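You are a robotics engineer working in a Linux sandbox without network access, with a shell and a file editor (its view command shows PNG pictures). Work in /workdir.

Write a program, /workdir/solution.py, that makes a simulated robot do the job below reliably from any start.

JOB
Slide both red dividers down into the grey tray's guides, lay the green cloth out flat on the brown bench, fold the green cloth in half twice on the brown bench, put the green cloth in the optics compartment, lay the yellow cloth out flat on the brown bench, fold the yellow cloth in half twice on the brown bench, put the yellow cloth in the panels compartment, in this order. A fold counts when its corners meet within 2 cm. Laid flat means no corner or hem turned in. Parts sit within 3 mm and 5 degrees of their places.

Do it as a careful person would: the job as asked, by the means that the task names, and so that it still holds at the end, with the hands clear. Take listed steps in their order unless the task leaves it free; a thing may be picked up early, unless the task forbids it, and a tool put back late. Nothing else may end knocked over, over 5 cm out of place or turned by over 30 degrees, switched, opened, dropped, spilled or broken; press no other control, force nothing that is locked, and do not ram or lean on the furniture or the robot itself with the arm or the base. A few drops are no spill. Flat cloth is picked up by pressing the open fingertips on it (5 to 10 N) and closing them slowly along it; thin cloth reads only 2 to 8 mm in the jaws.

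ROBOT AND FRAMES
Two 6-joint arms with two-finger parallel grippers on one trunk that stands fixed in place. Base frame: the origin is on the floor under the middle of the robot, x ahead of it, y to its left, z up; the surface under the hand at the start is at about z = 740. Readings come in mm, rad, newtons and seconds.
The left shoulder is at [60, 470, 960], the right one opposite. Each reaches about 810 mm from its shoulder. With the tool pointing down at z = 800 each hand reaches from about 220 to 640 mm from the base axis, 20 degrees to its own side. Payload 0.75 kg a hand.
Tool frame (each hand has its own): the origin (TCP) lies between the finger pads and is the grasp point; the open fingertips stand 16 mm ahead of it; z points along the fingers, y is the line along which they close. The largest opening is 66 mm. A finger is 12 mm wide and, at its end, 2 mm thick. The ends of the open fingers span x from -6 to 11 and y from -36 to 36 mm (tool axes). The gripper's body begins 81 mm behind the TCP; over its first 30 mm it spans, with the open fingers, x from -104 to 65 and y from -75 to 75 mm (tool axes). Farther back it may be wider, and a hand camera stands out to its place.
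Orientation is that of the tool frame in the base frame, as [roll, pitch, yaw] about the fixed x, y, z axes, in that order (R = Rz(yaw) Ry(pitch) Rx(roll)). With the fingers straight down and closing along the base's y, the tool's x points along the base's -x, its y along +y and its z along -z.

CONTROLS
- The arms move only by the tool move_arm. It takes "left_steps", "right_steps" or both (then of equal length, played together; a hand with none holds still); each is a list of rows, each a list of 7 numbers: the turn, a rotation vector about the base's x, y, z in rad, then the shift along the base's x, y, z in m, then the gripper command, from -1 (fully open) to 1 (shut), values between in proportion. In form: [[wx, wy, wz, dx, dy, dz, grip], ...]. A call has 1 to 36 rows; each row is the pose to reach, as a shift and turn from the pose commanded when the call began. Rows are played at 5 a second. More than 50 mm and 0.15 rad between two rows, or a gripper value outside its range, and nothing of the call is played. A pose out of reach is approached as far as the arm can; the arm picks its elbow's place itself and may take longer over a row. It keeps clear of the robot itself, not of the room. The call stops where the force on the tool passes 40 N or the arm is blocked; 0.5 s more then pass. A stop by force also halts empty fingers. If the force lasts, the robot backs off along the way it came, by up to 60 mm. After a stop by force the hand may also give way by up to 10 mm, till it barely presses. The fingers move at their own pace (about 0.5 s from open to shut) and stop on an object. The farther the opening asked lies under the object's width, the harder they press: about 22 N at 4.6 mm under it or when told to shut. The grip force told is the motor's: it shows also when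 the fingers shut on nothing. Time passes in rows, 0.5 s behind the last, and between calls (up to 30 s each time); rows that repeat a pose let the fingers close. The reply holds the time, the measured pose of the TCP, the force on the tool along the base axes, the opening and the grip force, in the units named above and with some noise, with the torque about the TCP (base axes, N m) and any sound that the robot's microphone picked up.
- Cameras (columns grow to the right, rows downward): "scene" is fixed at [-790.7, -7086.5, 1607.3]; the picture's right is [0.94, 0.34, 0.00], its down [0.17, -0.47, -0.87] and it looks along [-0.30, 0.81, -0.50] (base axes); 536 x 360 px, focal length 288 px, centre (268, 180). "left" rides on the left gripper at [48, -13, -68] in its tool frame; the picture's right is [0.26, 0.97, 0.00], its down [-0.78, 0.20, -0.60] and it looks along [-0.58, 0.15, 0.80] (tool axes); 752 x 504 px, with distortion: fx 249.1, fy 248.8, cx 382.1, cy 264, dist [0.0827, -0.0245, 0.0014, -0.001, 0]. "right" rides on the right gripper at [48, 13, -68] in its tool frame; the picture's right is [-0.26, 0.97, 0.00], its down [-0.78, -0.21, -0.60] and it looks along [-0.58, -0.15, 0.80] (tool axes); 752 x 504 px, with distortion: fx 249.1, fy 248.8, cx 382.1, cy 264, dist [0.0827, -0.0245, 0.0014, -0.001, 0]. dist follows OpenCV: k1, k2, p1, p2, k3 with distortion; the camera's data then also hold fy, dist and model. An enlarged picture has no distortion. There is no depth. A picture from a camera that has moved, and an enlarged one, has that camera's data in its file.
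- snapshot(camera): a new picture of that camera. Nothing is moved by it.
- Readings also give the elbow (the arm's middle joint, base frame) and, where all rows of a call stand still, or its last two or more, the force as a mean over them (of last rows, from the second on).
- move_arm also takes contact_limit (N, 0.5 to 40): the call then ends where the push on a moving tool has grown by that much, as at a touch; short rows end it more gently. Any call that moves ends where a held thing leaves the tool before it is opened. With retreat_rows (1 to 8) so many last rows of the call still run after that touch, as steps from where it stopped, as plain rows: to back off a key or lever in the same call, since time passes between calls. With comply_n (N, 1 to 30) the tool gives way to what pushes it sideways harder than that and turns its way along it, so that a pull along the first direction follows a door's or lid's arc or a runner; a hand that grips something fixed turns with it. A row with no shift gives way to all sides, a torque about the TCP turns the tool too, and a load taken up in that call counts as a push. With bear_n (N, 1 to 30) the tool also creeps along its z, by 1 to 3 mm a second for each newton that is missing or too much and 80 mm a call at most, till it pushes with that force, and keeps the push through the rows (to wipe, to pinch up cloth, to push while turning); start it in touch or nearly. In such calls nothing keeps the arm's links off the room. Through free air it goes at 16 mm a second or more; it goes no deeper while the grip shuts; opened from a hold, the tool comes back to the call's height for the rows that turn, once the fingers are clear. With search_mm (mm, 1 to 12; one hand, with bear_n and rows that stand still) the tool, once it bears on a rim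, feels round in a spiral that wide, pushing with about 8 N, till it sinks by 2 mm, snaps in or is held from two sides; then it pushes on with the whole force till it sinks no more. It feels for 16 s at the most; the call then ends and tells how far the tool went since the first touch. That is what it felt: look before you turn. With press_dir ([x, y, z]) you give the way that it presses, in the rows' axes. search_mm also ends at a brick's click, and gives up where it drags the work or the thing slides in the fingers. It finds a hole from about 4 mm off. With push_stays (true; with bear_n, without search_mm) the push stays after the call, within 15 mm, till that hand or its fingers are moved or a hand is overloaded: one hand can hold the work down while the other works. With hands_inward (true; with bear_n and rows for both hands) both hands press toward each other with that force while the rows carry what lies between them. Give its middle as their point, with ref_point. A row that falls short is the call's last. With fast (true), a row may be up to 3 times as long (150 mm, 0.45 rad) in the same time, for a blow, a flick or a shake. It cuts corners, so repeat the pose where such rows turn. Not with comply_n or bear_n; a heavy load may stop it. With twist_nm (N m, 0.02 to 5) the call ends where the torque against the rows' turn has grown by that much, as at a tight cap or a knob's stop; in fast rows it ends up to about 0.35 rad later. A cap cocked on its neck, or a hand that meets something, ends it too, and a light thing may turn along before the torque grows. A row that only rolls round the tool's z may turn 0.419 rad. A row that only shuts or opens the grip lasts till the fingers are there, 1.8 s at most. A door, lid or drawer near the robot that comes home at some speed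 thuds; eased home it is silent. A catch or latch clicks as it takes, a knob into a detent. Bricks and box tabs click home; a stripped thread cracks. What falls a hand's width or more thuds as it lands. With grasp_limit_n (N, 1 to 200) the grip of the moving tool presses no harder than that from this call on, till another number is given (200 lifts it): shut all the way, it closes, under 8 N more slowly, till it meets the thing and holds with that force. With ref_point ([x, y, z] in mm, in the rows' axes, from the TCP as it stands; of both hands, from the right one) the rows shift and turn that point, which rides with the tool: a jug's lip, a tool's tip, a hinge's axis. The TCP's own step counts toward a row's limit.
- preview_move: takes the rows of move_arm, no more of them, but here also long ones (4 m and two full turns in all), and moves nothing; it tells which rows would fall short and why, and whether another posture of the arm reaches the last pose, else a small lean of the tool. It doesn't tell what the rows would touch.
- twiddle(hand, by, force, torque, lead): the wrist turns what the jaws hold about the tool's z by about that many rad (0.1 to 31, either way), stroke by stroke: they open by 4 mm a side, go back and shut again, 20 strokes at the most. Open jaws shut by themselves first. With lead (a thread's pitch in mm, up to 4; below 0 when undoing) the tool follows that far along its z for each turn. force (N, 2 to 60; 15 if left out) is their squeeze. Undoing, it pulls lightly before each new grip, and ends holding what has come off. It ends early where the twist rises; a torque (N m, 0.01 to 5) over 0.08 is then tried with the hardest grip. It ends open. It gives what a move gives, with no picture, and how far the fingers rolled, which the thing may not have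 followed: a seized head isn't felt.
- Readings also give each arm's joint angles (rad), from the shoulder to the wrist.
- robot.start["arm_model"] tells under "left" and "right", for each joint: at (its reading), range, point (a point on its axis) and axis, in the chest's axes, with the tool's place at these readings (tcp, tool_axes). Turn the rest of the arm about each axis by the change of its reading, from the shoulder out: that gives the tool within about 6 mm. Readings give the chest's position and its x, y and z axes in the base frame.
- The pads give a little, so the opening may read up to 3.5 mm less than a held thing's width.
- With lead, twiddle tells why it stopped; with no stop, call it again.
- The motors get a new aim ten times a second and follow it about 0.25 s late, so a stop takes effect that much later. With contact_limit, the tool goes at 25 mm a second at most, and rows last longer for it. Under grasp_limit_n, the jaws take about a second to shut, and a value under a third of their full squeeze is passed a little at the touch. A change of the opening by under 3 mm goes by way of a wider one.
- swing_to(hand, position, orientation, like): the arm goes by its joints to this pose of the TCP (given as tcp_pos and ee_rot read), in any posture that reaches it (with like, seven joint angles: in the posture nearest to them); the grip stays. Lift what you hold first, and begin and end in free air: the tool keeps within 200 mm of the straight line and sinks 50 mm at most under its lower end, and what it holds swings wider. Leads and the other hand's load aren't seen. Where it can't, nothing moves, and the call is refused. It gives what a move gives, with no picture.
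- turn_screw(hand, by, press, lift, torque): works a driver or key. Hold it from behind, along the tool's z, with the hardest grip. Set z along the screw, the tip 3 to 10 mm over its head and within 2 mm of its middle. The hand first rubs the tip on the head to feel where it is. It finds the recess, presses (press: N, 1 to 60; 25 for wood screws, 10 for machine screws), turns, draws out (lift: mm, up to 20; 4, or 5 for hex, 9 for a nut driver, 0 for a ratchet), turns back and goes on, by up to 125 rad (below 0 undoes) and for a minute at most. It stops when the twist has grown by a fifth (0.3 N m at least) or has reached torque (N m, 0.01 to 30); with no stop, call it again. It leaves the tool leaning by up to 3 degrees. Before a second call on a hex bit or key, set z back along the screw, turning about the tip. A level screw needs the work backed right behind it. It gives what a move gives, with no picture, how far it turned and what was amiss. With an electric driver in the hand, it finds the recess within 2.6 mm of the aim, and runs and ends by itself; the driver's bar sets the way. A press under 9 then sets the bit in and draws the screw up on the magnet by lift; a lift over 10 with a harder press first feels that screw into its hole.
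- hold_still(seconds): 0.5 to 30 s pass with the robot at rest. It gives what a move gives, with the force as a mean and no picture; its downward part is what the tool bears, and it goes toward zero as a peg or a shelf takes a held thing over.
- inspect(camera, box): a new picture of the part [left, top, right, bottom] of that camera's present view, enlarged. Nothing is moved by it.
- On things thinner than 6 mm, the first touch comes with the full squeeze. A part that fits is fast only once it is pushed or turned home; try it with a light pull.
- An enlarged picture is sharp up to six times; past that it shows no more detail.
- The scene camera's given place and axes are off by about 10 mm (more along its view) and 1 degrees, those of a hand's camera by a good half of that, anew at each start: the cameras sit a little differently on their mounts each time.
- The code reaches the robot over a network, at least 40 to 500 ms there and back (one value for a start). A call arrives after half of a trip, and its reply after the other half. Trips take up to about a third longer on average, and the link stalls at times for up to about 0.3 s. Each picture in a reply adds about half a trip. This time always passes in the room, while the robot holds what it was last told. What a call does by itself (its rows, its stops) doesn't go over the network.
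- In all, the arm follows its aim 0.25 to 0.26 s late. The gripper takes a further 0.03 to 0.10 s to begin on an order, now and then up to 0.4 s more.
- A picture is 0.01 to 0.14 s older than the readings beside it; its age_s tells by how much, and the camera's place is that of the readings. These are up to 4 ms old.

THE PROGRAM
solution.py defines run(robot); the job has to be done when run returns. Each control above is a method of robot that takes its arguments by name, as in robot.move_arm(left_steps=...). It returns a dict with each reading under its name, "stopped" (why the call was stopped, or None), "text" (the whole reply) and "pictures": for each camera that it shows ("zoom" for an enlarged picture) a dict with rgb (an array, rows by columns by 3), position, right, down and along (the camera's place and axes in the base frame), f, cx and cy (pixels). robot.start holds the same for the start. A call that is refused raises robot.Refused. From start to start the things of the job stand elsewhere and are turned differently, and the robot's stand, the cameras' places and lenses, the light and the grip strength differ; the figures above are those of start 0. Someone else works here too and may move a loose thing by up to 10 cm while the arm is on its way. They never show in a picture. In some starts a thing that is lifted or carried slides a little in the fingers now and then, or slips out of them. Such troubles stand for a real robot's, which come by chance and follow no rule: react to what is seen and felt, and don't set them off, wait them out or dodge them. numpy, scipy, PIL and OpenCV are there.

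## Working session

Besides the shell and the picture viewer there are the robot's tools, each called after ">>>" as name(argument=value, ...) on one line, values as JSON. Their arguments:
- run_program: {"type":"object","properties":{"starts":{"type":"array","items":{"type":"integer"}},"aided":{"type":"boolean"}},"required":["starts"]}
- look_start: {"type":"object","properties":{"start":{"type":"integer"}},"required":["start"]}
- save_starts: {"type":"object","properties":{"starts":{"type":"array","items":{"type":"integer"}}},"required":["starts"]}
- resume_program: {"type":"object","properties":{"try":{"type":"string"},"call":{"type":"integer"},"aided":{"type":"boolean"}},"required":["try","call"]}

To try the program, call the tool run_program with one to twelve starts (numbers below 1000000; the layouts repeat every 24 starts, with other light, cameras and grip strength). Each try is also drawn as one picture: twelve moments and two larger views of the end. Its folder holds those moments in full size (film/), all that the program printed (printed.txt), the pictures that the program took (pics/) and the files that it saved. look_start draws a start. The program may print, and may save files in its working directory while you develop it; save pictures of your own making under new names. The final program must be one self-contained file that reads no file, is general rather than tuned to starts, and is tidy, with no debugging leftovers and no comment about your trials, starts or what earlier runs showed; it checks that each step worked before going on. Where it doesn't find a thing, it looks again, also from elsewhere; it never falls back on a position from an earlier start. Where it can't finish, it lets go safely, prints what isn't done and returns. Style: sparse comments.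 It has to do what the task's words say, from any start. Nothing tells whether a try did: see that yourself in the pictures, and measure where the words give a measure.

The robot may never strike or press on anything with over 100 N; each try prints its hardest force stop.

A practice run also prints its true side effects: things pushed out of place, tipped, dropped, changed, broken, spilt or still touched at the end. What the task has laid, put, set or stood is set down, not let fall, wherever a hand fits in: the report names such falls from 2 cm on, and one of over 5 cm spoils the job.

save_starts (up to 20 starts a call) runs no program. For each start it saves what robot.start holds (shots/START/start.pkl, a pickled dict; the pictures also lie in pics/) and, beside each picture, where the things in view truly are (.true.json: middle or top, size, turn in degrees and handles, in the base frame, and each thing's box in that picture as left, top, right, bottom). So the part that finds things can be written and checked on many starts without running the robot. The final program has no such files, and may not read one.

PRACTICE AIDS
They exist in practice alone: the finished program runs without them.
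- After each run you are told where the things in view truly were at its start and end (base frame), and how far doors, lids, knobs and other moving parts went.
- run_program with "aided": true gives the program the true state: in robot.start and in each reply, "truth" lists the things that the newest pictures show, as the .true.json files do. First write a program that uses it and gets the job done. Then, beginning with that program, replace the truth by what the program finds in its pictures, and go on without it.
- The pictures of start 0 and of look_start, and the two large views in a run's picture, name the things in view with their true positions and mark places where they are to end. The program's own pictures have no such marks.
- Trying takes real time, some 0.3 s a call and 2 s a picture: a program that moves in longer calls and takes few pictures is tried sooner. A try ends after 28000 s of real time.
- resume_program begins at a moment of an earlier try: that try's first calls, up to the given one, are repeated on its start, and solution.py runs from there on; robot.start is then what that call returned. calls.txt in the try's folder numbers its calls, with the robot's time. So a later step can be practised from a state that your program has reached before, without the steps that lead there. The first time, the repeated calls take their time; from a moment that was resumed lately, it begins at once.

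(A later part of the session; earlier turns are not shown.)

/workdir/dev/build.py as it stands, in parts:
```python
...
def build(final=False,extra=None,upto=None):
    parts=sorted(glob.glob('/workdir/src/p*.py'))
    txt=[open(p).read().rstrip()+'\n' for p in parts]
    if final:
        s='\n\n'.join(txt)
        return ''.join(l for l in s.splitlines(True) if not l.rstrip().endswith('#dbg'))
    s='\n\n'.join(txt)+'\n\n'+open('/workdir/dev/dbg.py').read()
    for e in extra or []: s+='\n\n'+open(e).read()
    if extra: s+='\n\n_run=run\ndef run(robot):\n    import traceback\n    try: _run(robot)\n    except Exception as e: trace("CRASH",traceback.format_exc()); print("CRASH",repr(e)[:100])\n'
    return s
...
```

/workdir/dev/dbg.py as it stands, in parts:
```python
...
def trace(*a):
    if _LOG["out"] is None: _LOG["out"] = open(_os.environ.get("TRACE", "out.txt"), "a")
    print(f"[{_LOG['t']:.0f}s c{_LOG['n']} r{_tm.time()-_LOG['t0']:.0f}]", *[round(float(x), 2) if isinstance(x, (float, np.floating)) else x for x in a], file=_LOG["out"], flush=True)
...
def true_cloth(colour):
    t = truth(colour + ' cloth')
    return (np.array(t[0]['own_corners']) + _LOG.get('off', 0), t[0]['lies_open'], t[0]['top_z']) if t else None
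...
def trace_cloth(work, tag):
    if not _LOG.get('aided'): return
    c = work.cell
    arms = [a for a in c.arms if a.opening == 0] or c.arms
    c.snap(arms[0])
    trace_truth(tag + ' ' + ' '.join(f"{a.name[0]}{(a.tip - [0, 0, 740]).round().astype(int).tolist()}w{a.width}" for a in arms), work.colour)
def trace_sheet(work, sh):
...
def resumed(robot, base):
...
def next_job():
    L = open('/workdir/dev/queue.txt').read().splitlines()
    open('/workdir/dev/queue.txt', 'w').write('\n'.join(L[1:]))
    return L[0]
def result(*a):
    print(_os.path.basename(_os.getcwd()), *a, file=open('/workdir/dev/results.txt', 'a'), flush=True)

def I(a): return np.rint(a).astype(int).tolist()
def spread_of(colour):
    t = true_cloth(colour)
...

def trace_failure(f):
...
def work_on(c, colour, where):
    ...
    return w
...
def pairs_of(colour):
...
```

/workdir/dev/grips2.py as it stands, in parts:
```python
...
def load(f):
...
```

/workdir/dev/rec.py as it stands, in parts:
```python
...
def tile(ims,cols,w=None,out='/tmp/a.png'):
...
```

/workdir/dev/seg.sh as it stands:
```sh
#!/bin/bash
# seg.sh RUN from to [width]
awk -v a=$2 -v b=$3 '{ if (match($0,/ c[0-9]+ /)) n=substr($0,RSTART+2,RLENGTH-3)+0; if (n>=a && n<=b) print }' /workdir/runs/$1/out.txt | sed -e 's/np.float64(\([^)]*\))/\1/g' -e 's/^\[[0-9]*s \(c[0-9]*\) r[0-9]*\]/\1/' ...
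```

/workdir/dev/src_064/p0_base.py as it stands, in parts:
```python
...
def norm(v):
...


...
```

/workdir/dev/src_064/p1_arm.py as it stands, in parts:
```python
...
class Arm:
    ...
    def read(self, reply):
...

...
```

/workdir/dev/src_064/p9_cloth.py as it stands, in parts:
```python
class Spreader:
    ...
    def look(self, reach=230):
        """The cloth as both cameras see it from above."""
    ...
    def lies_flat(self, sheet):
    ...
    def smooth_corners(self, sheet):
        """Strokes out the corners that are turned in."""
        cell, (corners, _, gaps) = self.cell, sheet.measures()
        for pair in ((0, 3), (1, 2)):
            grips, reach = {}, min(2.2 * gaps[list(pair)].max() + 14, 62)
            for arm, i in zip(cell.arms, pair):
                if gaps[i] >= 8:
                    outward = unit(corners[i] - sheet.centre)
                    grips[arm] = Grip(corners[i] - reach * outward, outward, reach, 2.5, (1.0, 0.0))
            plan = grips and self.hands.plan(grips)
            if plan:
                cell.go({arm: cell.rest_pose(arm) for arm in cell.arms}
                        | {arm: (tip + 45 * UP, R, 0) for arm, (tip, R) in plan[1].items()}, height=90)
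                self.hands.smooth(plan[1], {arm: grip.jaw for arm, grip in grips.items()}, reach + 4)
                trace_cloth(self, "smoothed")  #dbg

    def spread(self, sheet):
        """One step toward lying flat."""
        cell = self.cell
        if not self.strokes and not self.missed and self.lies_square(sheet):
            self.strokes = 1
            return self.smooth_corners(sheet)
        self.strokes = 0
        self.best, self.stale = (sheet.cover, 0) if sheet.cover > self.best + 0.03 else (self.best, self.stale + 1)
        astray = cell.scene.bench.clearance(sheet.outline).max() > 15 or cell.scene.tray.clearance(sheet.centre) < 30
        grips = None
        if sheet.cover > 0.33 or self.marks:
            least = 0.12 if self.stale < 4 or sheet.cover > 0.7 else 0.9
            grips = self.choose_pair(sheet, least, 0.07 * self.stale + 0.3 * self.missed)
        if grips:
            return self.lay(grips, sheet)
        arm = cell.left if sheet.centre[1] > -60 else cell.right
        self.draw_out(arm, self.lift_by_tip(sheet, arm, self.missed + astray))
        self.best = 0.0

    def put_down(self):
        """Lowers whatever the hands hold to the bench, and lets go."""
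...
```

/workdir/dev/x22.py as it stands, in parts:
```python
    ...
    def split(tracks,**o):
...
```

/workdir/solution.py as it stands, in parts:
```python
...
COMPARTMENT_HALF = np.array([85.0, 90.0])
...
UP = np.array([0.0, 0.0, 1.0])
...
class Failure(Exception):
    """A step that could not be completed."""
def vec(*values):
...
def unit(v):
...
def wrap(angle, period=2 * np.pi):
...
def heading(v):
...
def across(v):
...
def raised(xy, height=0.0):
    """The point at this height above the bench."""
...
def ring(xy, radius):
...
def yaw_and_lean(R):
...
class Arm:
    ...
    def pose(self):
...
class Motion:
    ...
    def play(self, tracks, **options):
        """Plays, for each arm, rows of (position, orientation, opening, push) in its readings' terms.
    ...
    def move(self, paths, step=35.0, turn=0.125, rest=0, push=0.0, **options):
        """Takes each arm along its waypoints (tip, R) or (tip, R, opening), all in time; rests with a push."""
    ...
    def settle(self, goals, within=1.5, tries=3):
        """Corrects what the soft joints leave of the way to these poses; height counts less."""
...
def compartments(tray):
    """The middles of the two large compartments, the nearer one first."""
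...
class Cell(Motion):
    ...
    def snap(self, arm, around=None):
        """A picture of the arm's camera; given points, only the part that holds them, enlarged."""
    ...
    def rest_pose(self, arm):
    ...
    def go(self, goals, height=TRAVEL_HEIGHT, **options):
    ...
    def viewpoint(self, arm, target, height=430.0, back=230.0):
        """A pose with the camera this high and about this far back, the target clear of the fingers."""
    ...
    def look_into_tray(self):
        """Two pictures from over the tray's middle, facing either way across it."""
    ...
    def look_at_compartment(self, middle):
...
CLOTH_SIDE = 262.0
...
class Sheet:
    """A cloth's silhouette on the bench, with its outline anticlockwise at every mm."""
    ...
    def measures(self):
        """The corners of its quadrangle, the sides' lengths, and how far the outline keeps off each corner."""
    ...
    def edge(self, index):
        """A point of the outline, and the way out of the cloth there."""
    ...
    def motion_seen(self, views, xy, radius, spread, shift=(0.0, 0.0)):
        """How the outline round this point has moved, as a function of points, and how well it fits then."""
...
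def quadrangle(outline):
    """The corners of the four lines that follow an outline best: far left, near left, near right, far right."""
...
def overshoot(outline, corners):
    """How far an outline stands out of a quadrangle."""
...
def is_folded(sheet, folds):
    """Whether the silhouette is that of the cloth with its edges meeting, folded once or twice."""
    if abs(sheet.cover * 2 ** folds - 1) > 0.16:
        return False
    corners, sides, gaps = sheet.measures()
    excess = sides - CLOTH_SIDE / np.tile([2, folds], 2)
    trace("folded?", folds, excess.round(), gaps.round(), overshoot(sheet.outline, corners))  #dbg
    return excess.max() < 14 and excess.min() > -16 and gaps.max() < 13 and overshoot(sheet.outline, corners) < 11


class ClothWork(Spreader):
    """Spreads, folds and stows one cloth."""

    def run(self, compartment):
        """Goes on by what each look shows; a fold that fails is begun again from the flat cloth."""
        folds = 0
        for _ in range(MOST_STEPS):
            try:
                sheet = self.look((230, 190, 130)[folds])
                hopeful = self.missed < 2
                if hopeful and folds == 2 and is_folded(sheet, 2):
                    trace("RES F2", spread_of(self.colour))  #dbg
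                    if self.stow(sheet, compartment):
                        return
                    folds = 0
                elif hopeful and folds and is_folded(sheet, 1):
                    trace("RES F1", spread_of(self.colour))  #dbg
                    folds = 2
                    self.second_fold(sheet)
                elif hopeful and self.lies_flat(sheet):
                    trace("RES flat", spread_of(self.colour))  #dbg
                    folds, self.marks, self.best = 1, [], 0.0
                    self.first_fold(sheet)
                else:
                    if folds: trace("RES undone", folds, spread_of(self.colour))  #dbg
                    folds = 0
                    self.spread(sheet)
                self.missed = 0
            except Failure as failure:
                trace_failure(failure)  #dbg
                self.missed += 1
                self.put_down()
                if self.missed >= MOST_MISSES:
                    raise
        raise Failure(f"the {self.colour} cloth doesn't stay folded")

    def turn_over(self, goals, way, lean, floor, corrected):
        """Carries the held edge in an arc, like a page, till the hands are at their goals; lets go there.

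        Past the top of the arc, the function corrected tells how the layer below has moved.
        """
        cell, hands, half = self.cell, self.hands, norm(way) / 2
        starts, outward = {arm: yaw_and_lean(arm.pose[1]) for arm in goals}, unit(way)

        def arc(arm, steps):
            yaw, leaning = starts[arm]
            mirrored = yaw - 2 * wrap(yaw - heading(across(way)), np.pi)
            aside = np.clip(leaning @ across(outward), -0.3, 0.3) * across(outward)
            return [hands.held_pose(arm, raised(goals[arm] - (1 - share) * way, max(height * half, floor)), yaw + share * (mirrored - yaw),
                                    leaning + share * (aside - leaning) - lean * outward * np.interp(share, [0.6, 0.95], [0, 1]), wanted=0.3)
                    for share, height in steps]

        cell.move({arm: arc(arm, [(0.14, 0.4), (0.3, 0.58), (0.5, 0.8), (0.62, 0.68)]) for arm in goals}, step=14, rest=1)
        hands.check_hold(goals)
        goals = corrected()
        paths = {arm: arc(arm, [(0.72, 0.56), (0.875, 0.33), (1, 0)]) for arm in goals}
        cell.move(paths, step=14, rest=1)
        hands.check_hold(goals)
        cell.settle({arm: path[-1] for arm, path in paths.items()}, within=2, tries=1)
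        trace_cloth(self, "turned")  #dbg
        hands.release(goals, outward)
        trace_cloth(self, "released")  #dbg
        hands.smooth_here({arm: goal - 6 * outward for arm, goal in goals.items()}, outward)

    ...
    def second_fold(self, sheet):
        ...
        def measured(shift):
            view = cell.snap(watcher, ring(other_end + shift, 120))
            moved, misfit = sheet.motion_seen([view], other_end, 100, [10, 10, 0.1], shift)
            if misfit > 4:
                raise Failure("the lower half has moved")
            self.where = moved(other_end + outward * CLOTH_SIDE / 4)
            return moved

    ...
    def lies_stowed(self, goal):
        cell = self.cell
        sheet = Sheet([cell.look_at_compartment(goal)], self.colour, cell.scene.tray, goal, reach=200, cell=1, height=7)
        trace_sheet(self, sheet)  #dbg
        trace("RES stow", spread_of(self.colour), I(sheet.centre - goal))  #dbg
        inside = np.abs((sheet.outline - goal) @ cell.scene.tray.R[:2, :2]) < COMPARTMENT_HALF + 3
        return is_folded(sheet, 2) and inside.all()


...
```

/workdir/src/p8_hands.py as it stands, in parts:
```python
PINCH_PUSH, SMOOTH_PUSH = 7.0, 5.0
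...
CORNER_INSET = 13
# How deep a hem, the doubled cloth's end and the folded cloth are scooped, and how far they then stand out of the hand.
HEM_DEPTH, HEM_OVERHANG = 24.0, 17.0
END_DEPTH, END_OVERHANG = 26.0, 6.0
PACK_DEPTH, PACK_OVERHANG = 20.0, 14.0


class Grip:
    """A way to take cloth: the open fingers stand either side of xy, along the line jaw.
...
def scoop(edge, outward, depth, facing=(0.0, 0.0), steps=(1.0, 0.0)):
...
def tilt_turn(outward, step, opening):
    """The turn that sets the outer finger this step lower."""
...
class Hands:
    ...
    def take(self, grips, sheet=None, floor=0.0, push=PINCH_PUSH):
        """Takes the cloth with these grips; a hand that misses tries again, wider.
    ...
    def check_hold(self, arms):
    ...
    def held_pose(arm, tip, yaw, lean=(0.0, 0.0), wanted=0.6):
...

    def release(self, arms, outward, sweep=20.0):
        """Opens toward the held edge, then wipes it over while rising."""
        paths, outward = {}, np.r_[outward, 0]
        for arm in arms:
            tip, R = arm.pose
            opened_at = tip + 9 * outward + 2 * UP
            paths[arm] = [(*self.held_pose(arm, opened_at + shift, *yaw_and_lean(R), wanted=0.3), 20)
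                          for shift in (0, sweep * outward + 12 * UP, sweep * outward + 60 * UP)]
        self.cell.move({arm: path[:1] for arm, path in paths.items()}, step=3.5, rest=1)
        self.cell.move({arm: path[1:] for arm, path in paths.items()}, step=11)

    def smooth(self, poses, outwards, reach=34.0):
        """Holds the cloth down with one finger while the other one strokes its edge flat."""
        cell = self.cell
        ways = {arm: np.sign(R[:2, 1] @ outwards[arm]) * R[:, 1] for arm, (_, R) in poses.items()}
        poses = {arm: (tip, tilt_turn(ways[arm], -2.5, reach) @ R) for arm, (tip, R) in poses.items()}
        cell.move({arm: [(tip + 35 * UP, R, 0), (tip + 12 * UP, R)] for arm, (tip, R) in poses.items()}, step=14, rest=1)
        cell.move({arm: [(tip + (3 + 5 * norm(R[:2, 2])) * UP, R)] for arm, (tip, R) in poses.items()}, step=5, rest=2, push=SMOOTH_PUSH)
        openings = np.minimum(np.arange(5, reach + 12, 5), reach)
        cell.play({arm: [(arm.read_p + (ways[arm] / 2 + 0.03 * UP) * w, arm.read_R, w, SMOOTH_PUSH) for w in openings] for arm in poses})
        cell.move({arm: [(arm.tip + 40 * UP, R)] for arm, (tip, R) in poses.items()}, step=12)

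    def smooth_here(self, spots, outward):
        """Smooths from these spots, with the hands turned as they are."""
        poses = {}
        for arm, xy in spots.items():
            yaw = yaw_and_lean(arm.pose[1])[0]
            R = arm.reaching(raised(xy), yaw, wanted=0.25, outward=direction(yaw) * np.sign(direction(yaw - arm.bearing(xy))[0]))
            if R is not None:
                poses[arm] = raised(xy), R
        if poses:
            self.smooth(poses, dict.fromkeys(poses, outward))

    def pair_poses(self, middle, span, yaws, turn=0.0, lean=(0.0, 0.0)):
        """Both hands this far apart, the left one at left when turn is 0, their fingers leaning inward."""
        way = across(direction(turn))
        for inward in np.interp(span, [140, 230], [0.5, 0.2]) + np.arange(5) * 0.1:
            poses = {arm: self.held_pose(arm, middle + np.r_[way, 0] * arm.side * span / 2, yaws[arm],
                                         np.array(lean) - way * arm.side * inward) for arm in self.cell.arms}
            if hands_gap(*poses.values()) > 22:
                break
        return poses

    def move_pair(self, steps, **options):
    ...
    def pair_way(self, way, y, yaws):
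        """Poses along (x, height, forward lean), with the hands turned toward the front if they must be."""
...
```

View /tmp/a.png

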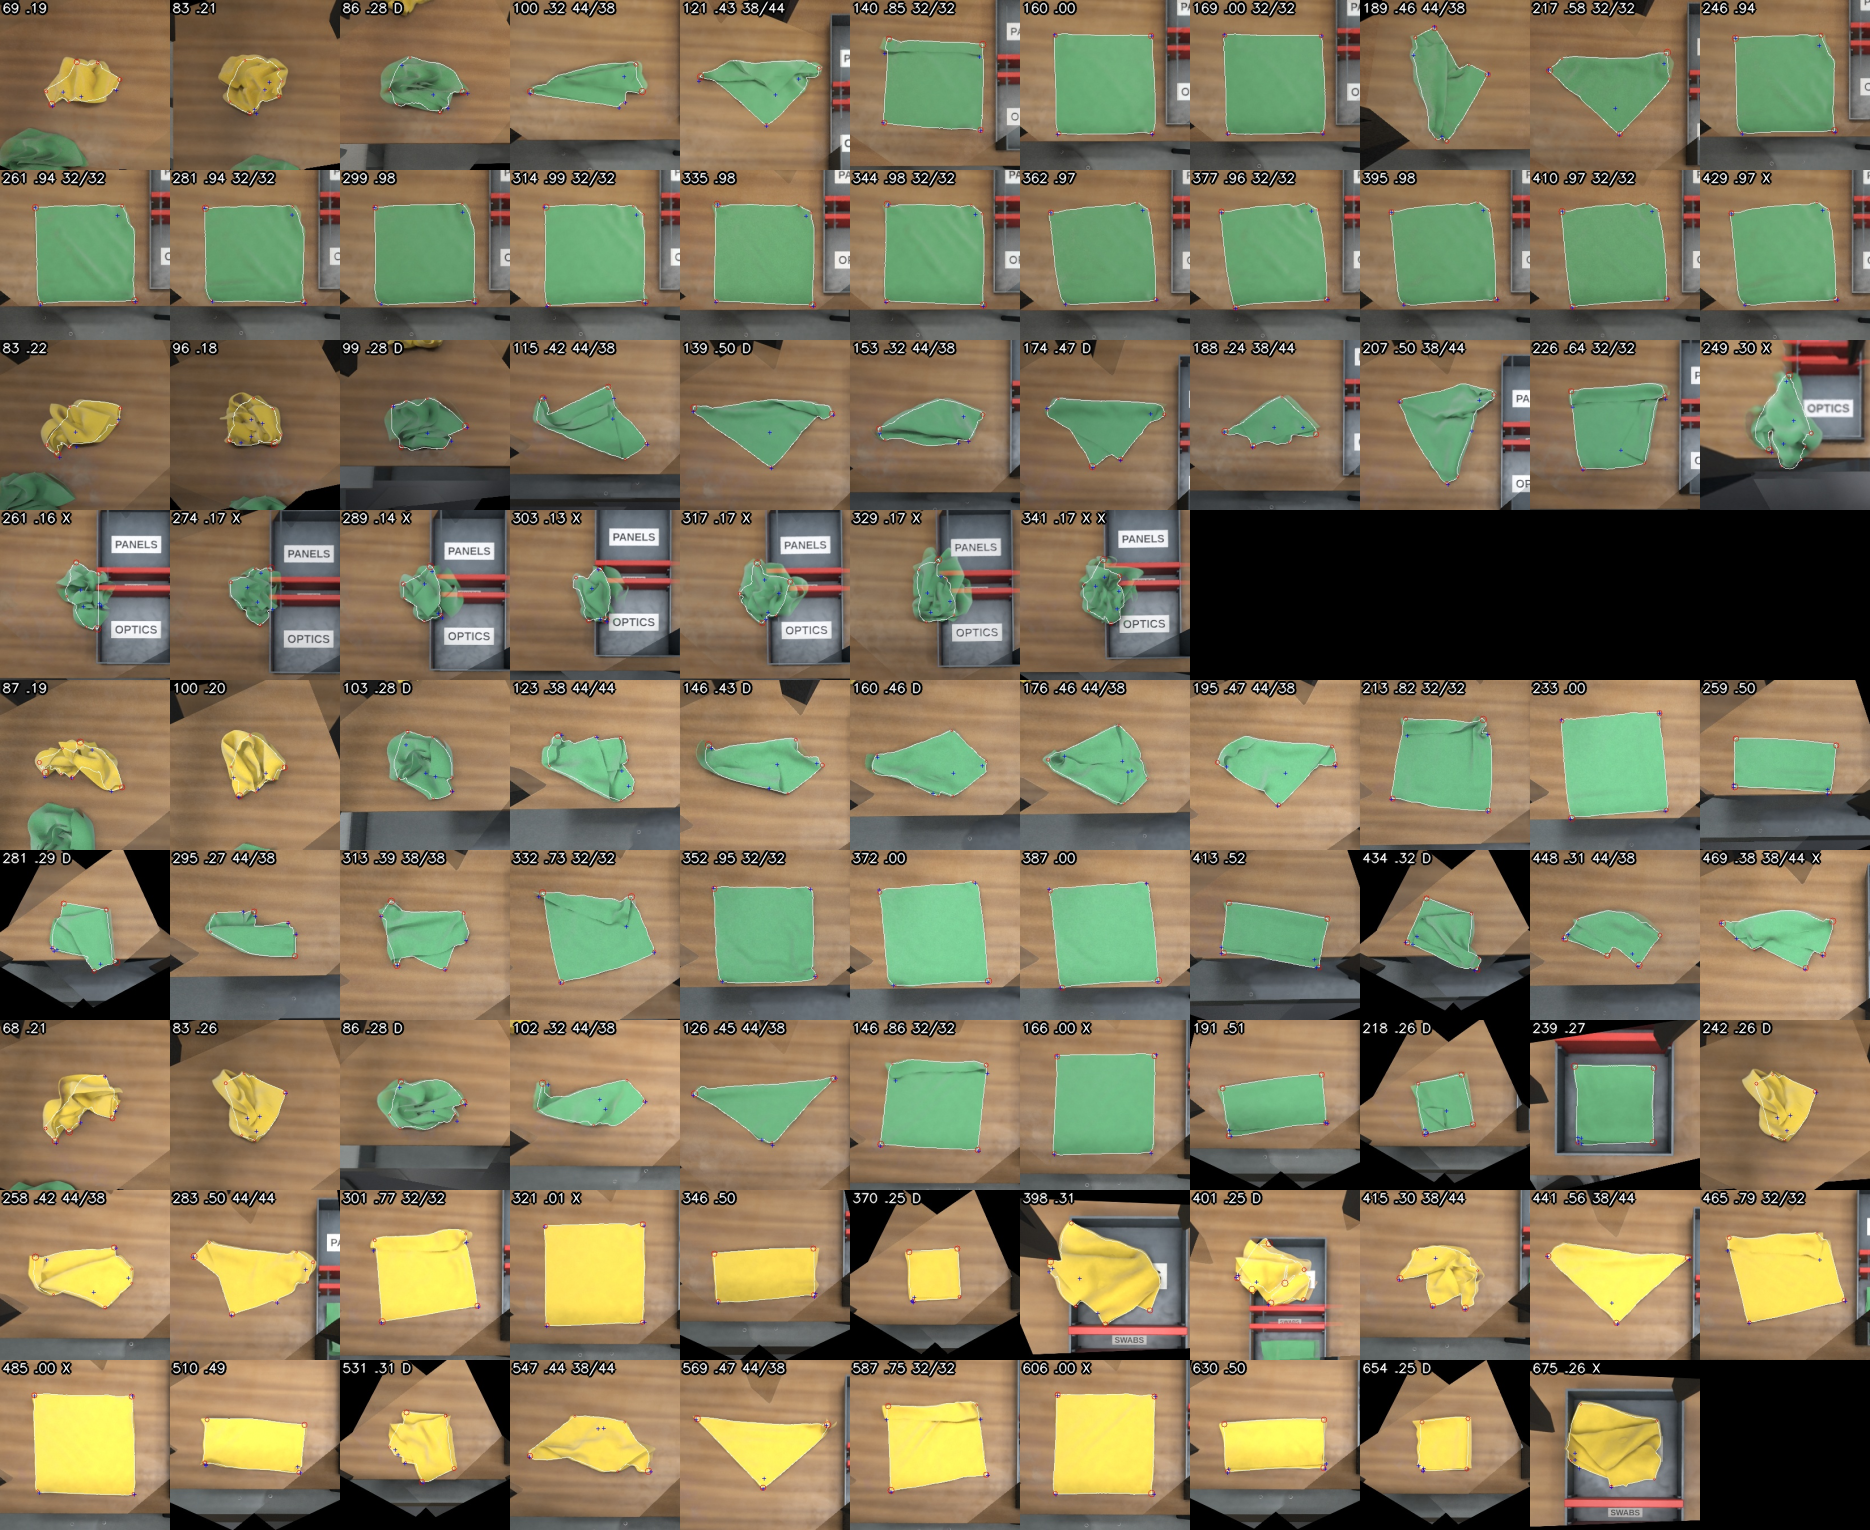

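```bash
cd /workdir; cat > /tmp/fl.py <<'E'
import re,glob,numpy as np,ast
for r in sorted(glob.glob('runs/064_*')):
    L=open(r+'/out.txt').read().splitlines()
    for i,l in enumerate(L):
        m=re.search(r'c(\d+) .*look (\w+) area (\S+) sure \S+ sides \[(.*?)\] gaps \[(.*?)\] (\[\[.*\]\])',l)
        if m and float(m.group(3))>0.93:
            t=re.search(r'truth (\[\[.*\]\]) (\S+) (\S+)',L[i+1])
            if not t: continue
            q=np.array(ast.literal_eval(m.group(6)),float); p=np.array(ast.literal_eval(t.group(1)),float)
            k=np.linalg.norm(q[:,None]-p[:,:2],axis=2); j=k.argmin(1)
            print(r[9:],m.group(1),m.group(3),'sides',np.array(m.group(4).split(),float).astype(int),'gaps',np.array(m.group(5).split(),float).round().astype(int),'true',k.min(1).round().astype(int),'z',p[j,2].astype(int),'idx',j,'dq %.0f'%(np.linalg.norm(q[0]-q[2])-np.linalg.norm(q[1]-q[3])),'dt %.0f'%(np.linalg.norm(p[0]-p[2])-np.linalg.norm(p[1]-p[3])),t.group(2),t.group(3))
E
python /tmp/fl.py; dev/seg.sh 064_start2 226 262 170 | head -30
```

```text
start0 160 1.004 sides [265 264 258 260] gaps [4 5 9 2] true [ 2  2 11  1] z [1 1 4 1] idx [2 3 0 1] dq 12 dt 7 0.99 9.0
start0 169 1.001 sides [265 263 257 261] gaps [3 5 9 3] true [ 2  2 10  1] z [1 1 3 1] idx [2 3 0 1] dq 13 dt 8 0.99 7.0
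start0 246 0.946 sides [253 254 255 263] gaps [ 1 10  1 34] true [ 2 13  6 49] z [ 5  1 11  8] idx [0 1 2 3] dq -6 dt 54 0.93 14.0
start0 261 0.946 sides [253 254 253 262] gaps [ 1  5  0 30] true [ 2 11  5 53] z [ 5  1 11  4] idx [0 1 2 3] dq -3 dt 52 0.92 11.0
start0 281 0.946 sides [248 255 256 262] gaps [ 2 11  1 25] true [ 2 16  7 40] z [ 4  1 10  1] idx [0 1 2 3] dq -1 dt 54 0.92 21.0
start0 299 0.988 sides [261 262 258 262] gaps [ 2 12  1 25] true [ 3 14  6 38] z [4 1 4 1] idx [0 1 2 3] dq -11 dt 43 0.96 21.0
start0 314 0.991 sides [265 264 253 260] gaps [ 3  6  0 19] true [ 5  6  6 31] z [4 1 4 1] idx [0 1 2 3] dq -5 dt 30 0.96 12.0
start0 335 0.986 sides [255 262 263 260] gaps [ 1  5  2 19] true [ 4  5  2 35] z [10  1  4  1] idx [0 1 2 3] dq 5 dt 40 0.96 13.0
start0 344 0.984 sides [256 263 262 257] gaps [ 1  4  2 18] true [ 4  5  2 30] z [10  1  4  1] idx [0 1 2 3] dq 8 dt 38 0.95 13.0
start0 362 0.975 sides [249 258 263 266] gaps [ 5 12  7 18] true [ 6 14  4 29] z [ 8  1 14  1] idx [0 1 2 3] dq 14 dt 43 0.96 14.0
start0 377 0.969 sides [252 258 260 262] gaps [ 5  6  7 18] true [ 7 13  3 30] z [ 8  1 13  1] idx [0 1 2 3] dq 18 dt 38 0.95 13.0
start0 395 0.983 sides [255 261 260 265] gaps [ 5 12  4 19] true [ 6 12  1 31] z [ 7  1 13  1] idx [0 1 2 3] dq 4 dt 37 0.96 13.0
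start0 410 0.977 sides [258 261 257 260] gaps [ 6  4  5 18] true [ 8  6  2 30] z [ 7  1 13  1] idx [0 1 2 3] dq 11 dt 31 0.95 13.0
start0 429 0.973 sides [251 261 261 263] gaps [ 6 11  5 19] true [ 8 13  3 30] z [ 7  1 14  1] idx [0 1 2 3] dq 7 dt 38 0.96 14.0
start1 204 0.986 sides [256 264 262 257] gaps [ 4  7 13  3] true [ 3  6 11  4] z [ 1  7 14 17] idx [3 2 1 0] dq -10 dt 14 0.97 17.0
start1 213 0.982 sides [255 263 260 257] gaps [3 6 8 3] true [3 5 6 4] z [ 1  7  9 17] idx [3 2 1 0] dq -12 dt 10 0.96 17.0
start1 420 0.995 sides [250 262 266 264] gaps [ 3 10  1  7] true [ 4 11  4  5] z [1 1 1 1] idx [2 3 0 1] dq 6 dt 22 0.97 11.0
start1 429 0.994 sides [250 261 265 264] gaps [3 6 1 7] true [4 9 4 5] z [1 1 1 1] idx [2 3 0 1] dq 6 dt 18 0.97 11.0
start12 195 1.017 sides [260 264 262 265] gaps [2 2 7 5] true [4 4 4 4] z [ 1  1 14  1] idx [3 2 1 0] dq -7 dt 8 1.0 14.0
start12 482 0.998 sides [259 263 260 260] gaps [2 4 5 1] true [3 9 5 6] z [ 9  1  5 11] idx [0 1 2 3] dq 13 dt 16 0.98 11.0
start3 166 1.009 sides [264 265 261 258] gaps [1 5 8 4] true [2 4 6 3] z [ 1  8 13  1] idx [3 2 1 0] dq -18 dt 18 0.99 13.0
start3 321 1.013 sides [267 260 262 262] gaps [2 4 4 4] true [4 2 2 7] z [ 2  3  1 12] idx [2 3 0 1] dq -11 dt -6 0.99 12.0
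start3 485 1.004 sides [260 263 262 262] gaps [3 6 8 2] true [5 9 4 2] z [7 9 1 1] idx [2 3 0 1] dq 21 dt 17 0.98 9.0
start3 606 1.004 sides [262 263 262 258] gaps [0 4 2 4] true [2 7 4 5] z [4 1 1 3] idx [3 0 1 2] dq -12 dt 4 0.98 8.0
start9 233 1.007 sides [258 265 262 262] gaps [4 6 5 3] true [ 1  6 12  5] z [1 0 6 4] idx [0 3 2 1] dq 3 dt 0 0.98 9.0
start9 352 0.950 sides [255 252 248 263] gaps [ 3 12  7  8] true [ 4 11 14  9] z [3 1 1 1] idx [2 1 0 3] dq 6 dt 18 0.92 20.0
start9 372 1.007 sides [258 265 263 262] gaps [ 4 12  1  8] true [ 4 11  6  9] z [1 1 1 1] idx [2 1 0 3] dq 12 dt 30 0.99 14.0
start9 387 1.004 sides [260 264 260 262] gaps [5 3 1 8] true [3 4 6 8] z [1 0 1 1] idx [2 1 0 3] dq 14 dt 20 0.98 10.0
c226 look green area 0.649 sure 1.00 sides [212. 164. 225. 244.] gaps [3.5 8.  3.3 8.2] [[562,174],[351,147],[363,-16],[581,-70]]
c226    truth [[403,39,5],[351,139,1],[518,167,9],[538,-80,17]] 0.63 24.0
c226 pair 0.92 [([553.0,-71.0],32.0,1.0),([554.0,158.0],32.0,1.0)]
c228 motion [-1.38  1.15] -1.15 1.02 66
c229 motion [8.23 0.19] -0.66 0.75 44
c233 closed [([3.8,3.7,3.7],2.2),([5.4,-3.8,4.7],1.4)]
c234 took [('l',2.2,-84,0.3),('r',1.2,18,0.45)]
c235 took l[527,157,12]w2.2 r[550,-49,13]w1.2 [[401,27,7],[345,127,1],[509,167,4],[532,-56,10]] 0.59 31.0
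c236 lifted 1 [  6. -92.  12.] 207.47 2.2 1.2
c239 stretch 235.3 234.06 2.2 1.2
c241 laid 1.0 l[519,153,15]w2.2 r[518,-74,15]w1.4 [[279,-77,1],[313,174,1],[505,160,14],[515,-94,11]] 0.85 28.0
c249 look green area 0.309 sure 0.90 sides [142. 133. 221. 169.] gaps [ 5.4 28.9 33.3 10.5] [[332,-18],[200,-71],[268,-185],[475,-107]]
c249    truth [[260,-63,22],[283,-95,1],[344,-122,34],[448,-102,27]] 0.33 70.0
c249 no way 0.48 [([254.0,-107.0],44,0.58),([451.0,-107.0],38,0.8)]
c249 no way 0.47 [([451.0,-107.0],38,0.8),([254.0,-107.0],44,0.58)]
c249 no way 0.31 [([451.0,-107.0],38,0.8),([279.0,-50.0],38,0.5)]
c249 no way 0.27 [([279.0,-50.0],38,0.5),([451.0,-107.0],38,0.8)]
c253 closed [([1.6,1.5,2.6],2.2)]
c254 took [('r',2.2,89,0.15)]
c255 FAIL the cloth is out of the right hand's reach < spread draw_out held_pose
c261 look green area 0.162 sure 1.00 sides [127. 109. 159.  75.] gaps [ 5.3 26.6 12.2  0.6] [[553,-42],[428,-21],[366,-111],[524,-112]]
c261    truth [[437,-73,4],[481,-65,12],[439,-121,44],[445,-114,44]] 0.19 82.0
```

```bash
cd /workdir; sed -n 238,252p runs/064_start2/calls.txt | cut -c1-200; ls runs/064_start2/pics | grep -v json | awk -F_ '{print}' | head -200 | tr '\n' ' ' | cut -c1-2500; cat dev/mont.py
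```

```text
238 473.7 s move_arm
239 474.6 s move_arm
240 482.1 s move_arm
241 482.2 s snapshot
242 483.9 s move_arm
243 486.0 s move_arm
244 489.3 s move_arm
245 489.5 s inspect
246 489.8 s inspect
247 492.7 s move_arm
248 492.9 s snapshot
249 493.2 s snapshot
250 499.4 s move_arm
251 500.7 s move_arm
252 502.2 s move_arm
000_left.png 000_right.png 000_scene.png 002_left.png 003_right.png 006_left.png 007_right.png 009_left.png 010_right.png 013_left.png 014_right.png 016_left.png 017_right.png 020_left.png 021_right.png 024_left.png 025_right.png 028_left.png 029_right.png 032_left.png 033_right.png 037_right.png 042_right.png 044_right.png 056_left.png 061_left.png 064_left.png 070_left.png 074_right.png 079_right.png 081_right.png 091_right.png 094_right.png 096_zoom.png 099_zoom.png 102_zoom.png 103_zoom.png 119_zoom.png 120_zoom.png 122_zoom.png 123_zoom.png 135_right.png 141_zoom.png 142_zoom.png 152_left.png 164_left.png 169_zoom.png 170_zoom.png 179_right.png 185_zoom.png 186_zoom.png 195_left.png 204_left.png 208_zoom.png 209_zoom.png 218_right.png 224_zoom.png 225_zoom.png 232_left.png 240_left.png 244_zoom.png 245_zoom.png 255_left.png 261_left.png 265_zoom.png 266_zoom.png 268_left.png 269_right.png 276_left.png 282_left.png 287_zoom.png 288_zoom.png 290_left.png 291_right.png 303_zoom.png 304_zoom.png 317_zoom.png 318_zoom.png 333_zoom.png 334_zoom.png 348_zoom.png 349_zoom.png 363_zoom.png 364_zoom.png 376_zoom.png 377_zoom.png 389_zoom.png 390_zoom.png 
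import sys,glob,cv2,numpy as np,os
def mont(files,out='/tmp/a.png',cols=3,w=600):
    ims=[]
    for f in files:
        im=cv2.imread(f); h=int(w*504/752)
        k=min(w/im.shape[1],h/im.shape[0]); im=cv2.resize(im,None,fx=k,fy=k,interpolation=cv2.INTER_AREA)
        c=np.zeros((h,w,3),np.uint8); c[:min(h,im.shape[0]),:min(w,im.shape[1])]=im[:h,:w]
        cv2.putText(c,os.path.basename(f)[:-4],(4,16),0,0.5,(0,0,0),3); cv2.putText(c,os.path.basename(f)[:-4],(4,16),0,0.5,(255,255,255),1); ims.append(c)
    while len(ims)%cols: ims.append(np.zeros_like(ims[0]))
    cv2.imwrite(out,np.vstack([np.hstack(ims[i:i+cols]) for i in range(0,len(ims),cols)]))
if __name__=='__main__':
    cols=int(sys.argv[1]); w=int(sys.argv[2]); mont(sys.argv[3:],cols=cols,w=w)
```

```bash
cd /workdir; P=runs/064_start2/pics; python dev/mont.py 3 560 $P/282_left.png $P/287_zoom.png $P/288_zoom.png $P/290_left.png $P/291_right.png $P/276_left.png; python - <<'E'
import pickle
f=open('/workdir/runs/064_start2/rec.pkl','rb'); n=0
while True:
    try: r=pickle.load(f)
    except EOFError: break
    if r[0]=='reply':
        if 478<r[1]['time_s']<500: print(r[1]['time_s'], r[1]['right_tcp_pos'], r[1]['right_width'], r[1]['right_wrist_force'], r[1]['stopped'])
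E
```

```text
482.1 [507.3, -83.5, 768.6] 1.4 [0.2, 2.5, -0.5] None
483.9 [518.8, -87.1, 770.8] 19.9 [-3.5, -2.2, 0.9] None
486.0 [527.9, -84.4, 823.4] 19.9 [1.1, -0.6, -2.0] None
489.3 [317.2, -108.3, 1112.6] 66.0 [0.0, -0.7, -0.4] None
492.7 [147.3, -362.2, 1109.7] 66.0 [-0.2, 1.4, 1.3] None
499.4 [423.0, -104.6, 788.4] 44.2 [0.6, 0.0, 0.1] None
```

View /tmp/a.png

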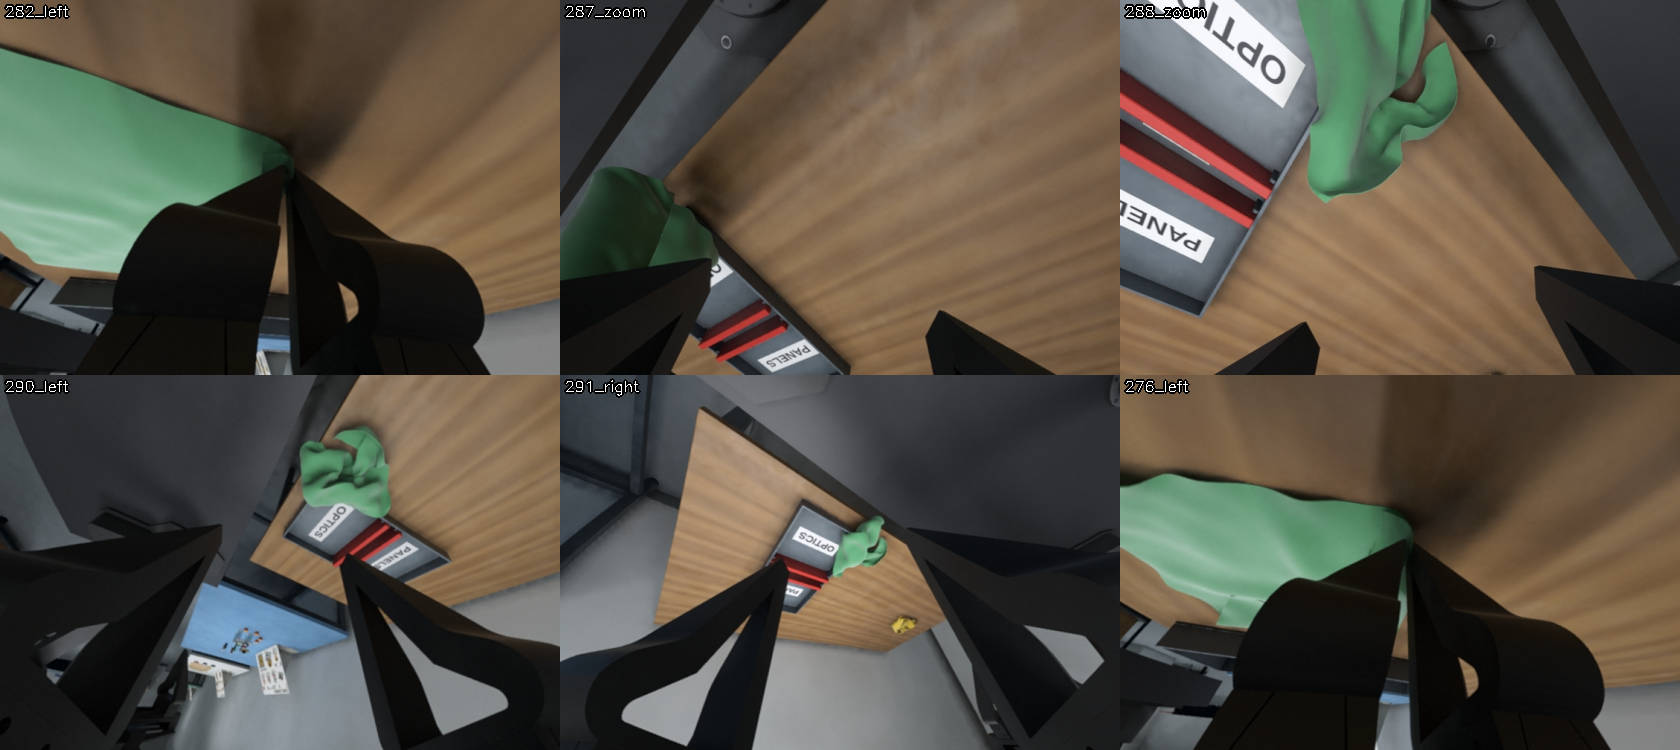

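```bash
cd /workdir; cat > src/pa_fold.py <<'E'
MOST_STEPS, MOST_MISSES = 60, 8
# How far the hands take the cloth from its edge, and how far the doubled end then stands out of the hand.
RIDGE_INSET, END_DEPTH, PACK_INSET, END_OVERHANG = 14.0, 26.0, 15.0, 9.0
STRIP_REACH = 550.0


def is_folded(sheet, folds):
    """Whether the silhouette is that of the cloth with its edges meeting, folded once or twice."""
    if abs(sheet.cover * 2 ** folds - 1) > 0.16:
        return False
    corners, sides, gaps = sheet.measures()
    excess = sides - CLOTH_SIDE / np.tile([2, folds], 2)
    trace("folded?", folds, excess.round(), gaps.round(), overshoot(sheet.outline, corners))  #dbg
    return excess.max() < 17 and excess.min() > -17 and gaps.max() < 14 and overshoot(sheet.outline, corners) < 12


class ClothWork(Spreader):
    """Spreads, folds and stows one cloth."""

    def run(self, compartment):
        """Goes on by what each look shows; a fold that fails is begun again from the flat cloth."""
        folds = 0
        for _ in range(MOST_STEPS):
            try:
                sheet = self.look((230, 190, 130)[folds])
                hopeful = self.missed < 2
                if hopeful and folds == 2 and is_folded(sheet, 2):
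                    trace("RES F2", spread_of(self.colour))  #dbg
                    if self.stow(sheet, compartment):
                        return
                    folds = 0
                elif hopeful and folds and is_folded(sheet, 1):
                    trace("RES F1", pairs_of(self.colour))  #dbg
                    folds = 2
                    self.second_fold(sheet)
                elif hopeful and self.lies_flat(sheet):
                    trace("RES flat", flat_of(self.colour))  #dbg
                    folds, self.marks, self.best, self.strokes = 1, [], 0.0, 0
                    self.first_fold(sheet)
                else:
                    if folds: trace("RES undone", folds, spread_of(self.colour), pairs_of(self.colour))  #dbg
                    folds = 0
                    self.spread(sheet)
                self.missed = 0
            except Failure as failure:
                trace_failure(failure)  #dbg
                self.missed += 1
                self.put_down()
                if self.missed >= MOST_MISSES:
                    raise
        raise Failure(f"the {self.colour} cloth doesn't stay folded")

    def first_fold(self, sheet):
        """Lifts the cloth by the middles of its side hems, so that it hangs doubled, and draws it over the bench's edge."""
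        cell, hands, (left, right) = self.cell, self.hands, self.cell.arms
        far_left, near_left, near_right, far_right = quadrangle(sheet.outline)
        along = unit(far_left + near_left - far_right - near_right)
        skew = (far_left + far_right - near_left - near_right) @ along / 8
        ends = {left: (far_left + near_left) / 2 + skew * across(along), right: (far_right + near_right) / 2 - skew * across(along)}
        trace("skew", skew)  #dbg
        hands.take({arm: Grip(end - arm.side * RIDGE_INSET * along, across(along), 30, 3.5, facing=-arm.side * along)
                    for arm, end in ends.items()}, sheet, push=10)
        trace_cloth(self, "took")  #dbg
        yaws = {arm: -arm.side * np.pi / 2 for arm in cell.arms}
        middle, span, turn = (left.tip + right.tip) / 2, norm(left.tip - right.tip), wrap(heading(along) - np.pi / 2)
        hands.move_pair([hands.pair_poses(raised(middle, 60), span, {arm: yaws[arm] + turn for arm in yaws}, turn),
                         hands.pair_poses(raised(middle, 135), span, yaws)], step=16, rest=2)
        trace_cloth(self, "hanging")  #dbg
        hands.check_hold(cell.arms)
        x = self.edge + 22 + CLOTH_SIDE / 4
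        y = left.shoulder[1] - np.sqrt(STRIP_REACH ** 2 - (x - left.shoulder[0]) ** 2) + CLOTH_SIDE / 2 - 9
        way = [(self.edge + far, height, lean) for far, height, lean in
               ((-20, 135, -0.4), (-15, 75, -0.5), (40, 45, -0.5), (85, 25, -0.35), (117, 15, -0.4), (137, 10, -0.4))]
        hands.move_pair(hands.pair_way(way, y, yaws), step=16, rest=1)
        trace_cloth(self, "laid")  #dbg
        self.where = vec(x, y)
        hands.release(cell.arms, vec(1, 0), 22, rise=0)

    def second_fold(self, sheet):
        """Lifts the doubled cloth's right end, drawing the rest after it, and lays it on the left end."""
        cell, hands, (arm, watcher) = self.cell, self.hands, self.cell.arms
        far_left, near_left, near_right, far_right = quadrangle(sheet.outline)
        end, other_end = (near_right + far_right) / 2, (near_left + far_left) / 2
        outward = unit(end - other_end)
        hands.take({arm: scoop(end, outward, END_DEPTH, steps=(4.5, 1.8))}, sheet)
        trace_cloth(self, "took")  #dbg
        start, (yaw, lean) = arm.tip[:2], yaw_and_lean(arm.pose[1])
        cell.move({arm: [hands.held_pose(arm, raised(start + far * outward, height), yaw, lean, 0.3)
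                         for far, height in ((10, 50), (115, 70), (115, 115))],
                   watcher: [cell.viewpoint(watcher, raised(other_end + 170 * outward), height=330, back=330)]}, step=12, rest=1)
        trace_cloth(self, "drawn")  #dbg

        def turned(shift, spread, steps):
            """Finds the lower half again; gives its shift, and poses along (distance from its end, height)."""
            hands.check_hold([arm])
            view = cell.snap(watcher, ring(other_end + shift, 120))
            moved, misfit = sheet.motion_seen([view], other_end, 90, [10, spread, 0.1], shift)
            if misfit > 4:
                raise Failure("the lower half has moved")
            self.where = moved(other_end + outward * CLOTH_SIDE / 4)
            goal, way = moved(other_end + END_OVERHANG * outward), moved(other_end) - moved(other_end + outward)
            return moved(other_end) - other_end, [
                hands.held_pose(arm, raised(goal - far * way, height), yaw + wrap(heading(way) - heading(-outward)), wanted=0.3)
                for far, height in steps]

        shift, path = turned(170 * outward, 20, [(125, 100), (90, 80)])
        cell.move({arm: path}, step=14, rest=1)
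        shift, path = turned(shift, 10, [(66, 66), (30, 39), (0, 13)])
        cell.move({arm: path}, step=14, rest=1)
        cell.settle({arm: path[-1]}, within=2, tries=1)
        trace_cloth(self, "turned")  #dbg
        hands.release([arm], -outward)
        trace_cloth(self, "released")  #dbg

    def stow(self, sheet, compartment):
        """Takes the folded cloth by its closed corner and draws it low over the tray's rim into the compartment."""
        cell, hands, arm = self.cell, self.hands, self.cell.right
        cell.look_into_tray()
        goal, axes = compartments(cell.scene.tray)[compartment], cell.scene.tray.R[:2, :2]
        _, open_corner, _, corner = quadrangle(sheet.outline)
        outward, way = unit(corner - open_corner), unit(axes @ (np.sign(np.diag(axes)) * [1, -1]))
        hands.take({arm: Grip(corner - PACK_INSET * outward, across(outward), 42, 6)}, sheet)
        trace_cloth(self, "took")  #dbg
        start, yaw = arm.tip[:2], yaw_and_lean(arm.pose[1])[0] + wrap(heading(way) - heading(outward))
        end = CLOTH_SIDE / 4 * np.sqrt(2) - PACK_INSET
        path = [(start + 30 * outward, 30, 0)] + [(goal + far * way, height, lean) for far, height, lean in (
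            (-172, 55, 0), (-92, 60, 0), (end - 65, 55, 0.2), (end - 20, 35, 0.4), (end, 15, 0.45))]
        cell.move({arm: [hands.held_pose(arm, raised(xy, height), yaw, lean * way) for xy, height, lean in path]}, step=10, rest=1)
        trace_cloth(self, "laid")  #dbg
        hands.check_hold([arm])
        self.where = goal
        hands.release([arm], way, 8, rise=0, opening=20)
        return self.lies_stowed(goal)

    def lies_stowed(self, goal):
        cell = self.cell
        sheet = Sheet([cell.look_at_compartment(goal)], self.colour, cell.scene.tray, goal, reach=200, cell=1, height=7)
        trace_sheet(self, sheet)  #dbg
        trace("RES stow", spread_of(self.colour), I(sheet.centre - goal))  #dbg
        inside = np.abs((sheet.outline - goal) @ cell.scene.tray.R[:2, :2]) < COMPARTMENT_HALF + 3
        return is_folded(sheet, 2) and inside.all()
E
python - <<'E'
import re
p='/workdir/src/p8_hands.py'; s=open(p).read()
s=s.replace('''# How deep a hem, the doubled cloth's end and the folded cloth are scooped, and how far they then stand out of the hand.
HEM_DEPTH, HEM_OVERHANG = 24.0, 17.0
END_DEPTH, END_OVERHANG = 26.0, 6.0
PACK_DEPTH, PACK_OVERHANG = 20.0, 14.0
''','''HEM_DEPTH = 24.0
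''')
a=s.index('    def release('); b=s.index('    def smooth(')
s=s[:a]+'''    def release(self, arms, outward, sweep=20.0, rise=10.0, opening=50.0):
        """Opens a little toward the held edge, wipes it over, and opens wide on the way up."""
        paths, outward = {}, np.r_[outward, 0]
        for arm in arms:
            tip, R = arm.pose
            paths[arm] = [(*self.held_pose(arm, tip + far * outward + up * UP, *yaw_and_lean(R), wanted=0.3), width) for far, up, width in
                          ((9, 2, 20), (9 + sweep, 3 + rise, 20), (9 + sweep, 40, 20), (9 + sweep, 75, opening))]
        self.cell.move({arm: path[:1] for arm, path in paths.items()}, step=3.5, rest=1)
        self.cell.move({arm: path[1:] for arm, path in paths.items()}, step=9)

    def touch(self, poses, opening=0.0):
        """Comes down on these poses and presses lightly."""
        cell = self.cell
        cell.go({arm: cell.rest_pose(arm) for arm in cell.arms}
                | {arm: (tip + 45 * UP, R, opening) for arm, (tip, R) in poses.items()}, height=90)
        cell.move({arm: [(tip + 14 * UP, R)] for arm, (tip, R) in poses.items()}, step=14, rest=1)
        cell.move({arm: [(tip + (3 + 5 * norm(R[:2, 2])) * UP, R)] for arm, (tip, R) in poses.items()}, step=5, rest=2, push=SMOOTH_PUSH)

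    def draw_apart(self, poses, gain):
        """Presses both hands' fingertips on the cloth and slides them this much farther apart."""
        cell, (left, right) = self.cell, self.cell.arms
        self.touch(poses)
        way, span = unit((left.tip - right.tip) * [1, 1, 0]), norm(left.tip - right.tip) + gain
        for _ in range(3):
            missing = span - norm(left.tip - right.tip)
            trace("apart", gain, missing)  #dbg
            if missing > 2.5:
                shifts = np.linspace(0, missing / 2, int(missing / 5) + 2)[1:]
                cell.play({arm: [(arm.read_p + arm.side * far * way, arm.read_R, 0, SMOOTH_PUSH) for far in [*shifts, shifts[-1]]]
                           for arm in poses})
        cell.move({arm: [(arm.tip + 40 * UP, R)] for arm, (_, R) in poses.items()}, step=12)

'''+s[b:]
a=s.index('        cell.move({arm: [(tip + 35 * UP, R, 0), (tip + 12 * UP, R)]'); b=s.index('        openings = np.minimum(np.arange(5')
s=s[:a]+'        self.touch(poses)\n'+s[b:]
s=s.replace('''        poses = {arm: (tip, tilt_turn(ways[arm], -2.5, reach) @ R) for arm, (tip, R) in poses.items()}
        self.touch''','''        poses = {arm: (tip, tilt_turn(ways[arm], -2.5, reach) @ R) for arm, (tip, R) in poses.items()}
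        self.touch''')
a=s.index('    def smooth_here('); b=s.index('    def pair_poses(')
s=s[:a]+s[b:]
open(p,'w').write(s)
p='/workdir/src/p9_cloth.py'; s=open(p).read()
s=s.replace('''                cell.go({arm: cell.rest_pose(arm) for arm in cell.arms}
                        | {arm: (tip + 45 * UP, R, 0) for arm, (tip, R) in plan[1].items()}, height=90)
''','')
s=s.replace('''    def spread(self, sheet):''','''    def square_up(self, sheet):
        """Draws the shorter diagonal out to the length of the other one."""
        corners = quadrangle(sheet.outline)
        diagonals = corners[:2] - corners[2:]
        short = norm(diagonals).argmin()
        way = unit(diagonals[short])
        plan = self.hands.plan({arm: Grip(corner - arm.side * SQ['inset'] * way, way, 0, 0.5)
                                for arm, corner in zip(self.cell.arms, corners[short::2])})
        if plan:
            self.hands.draw_apart(plan[1], np.ptp(norm(diagonals)) / 2 + SQ['extra'])

    def spread(self, sheet):''')
open(p,'w').write(s)
open('/workdir/dev/dbg.py','a').write('''
SQ = dict(inset=24, extra=6)
def flat_of(colour):
    t = true_cloth(colour)
    if t is None: return 'no truth'
    p = t[0]; return f"dt {norm(p[0] - p[2]) - norm(p[1] - p[3]):.0f} z {I(p[:, 2] - 740)} open {t[1]} top {t[2] - 740}"
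''')
E
cat > dev/x37.py <<'E'
def run(robot):
    global P
    job = next_job(); P = dict(where=(415, 0), colour='green', do='q12s', comp=0); P.update(eval('dict(' + job + ')')); SQ.update(P.get('sq', {}))
    trace(job, _tm.strftime('%T'))
    c = resumed(robot, P['base']); w = work_on(c, P['colour'], P['where']); out = []
    sheet = w.look(230 if '1' in P['do'] or 'q' in P['do'] else 190)
    try:
        for d in P['do']:
            if d == 'q':
                out += [flat_of(w.colour)]; w.square_up(sheet); sheet = w.look(); out += ['Q', flat_of(w.colour)]
            if d == '1':
                w.first_fold(sheet); sheet = w.look(190); out += ['F1', is_folded(sheet, 1), pairs_of(w.colour)]
            if d == '2':
                w.second_fold(sheet); sheet = w.look(140); out += ['F2', is_folded(sheet, 2), spread_of(w.colour)]
            if d == 's':
                out += ['stow', w.stow(sheet, P['comp']), spread_of(w.colour)]
            trace('RES', *out)
    except Failure as f: trace_failure(f); out += [f]
    trace('RES', *out, _tm.strftime('%T')); result(job, '|', *out)
E
echo "base='064_start3',do='q12s',comp=1" > dev/queue.txt; python dev/build.py dev/x37.py; python -c "import ast;ast.parse(open('solution.py').read())"
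```

```text
built 2401 lines
```

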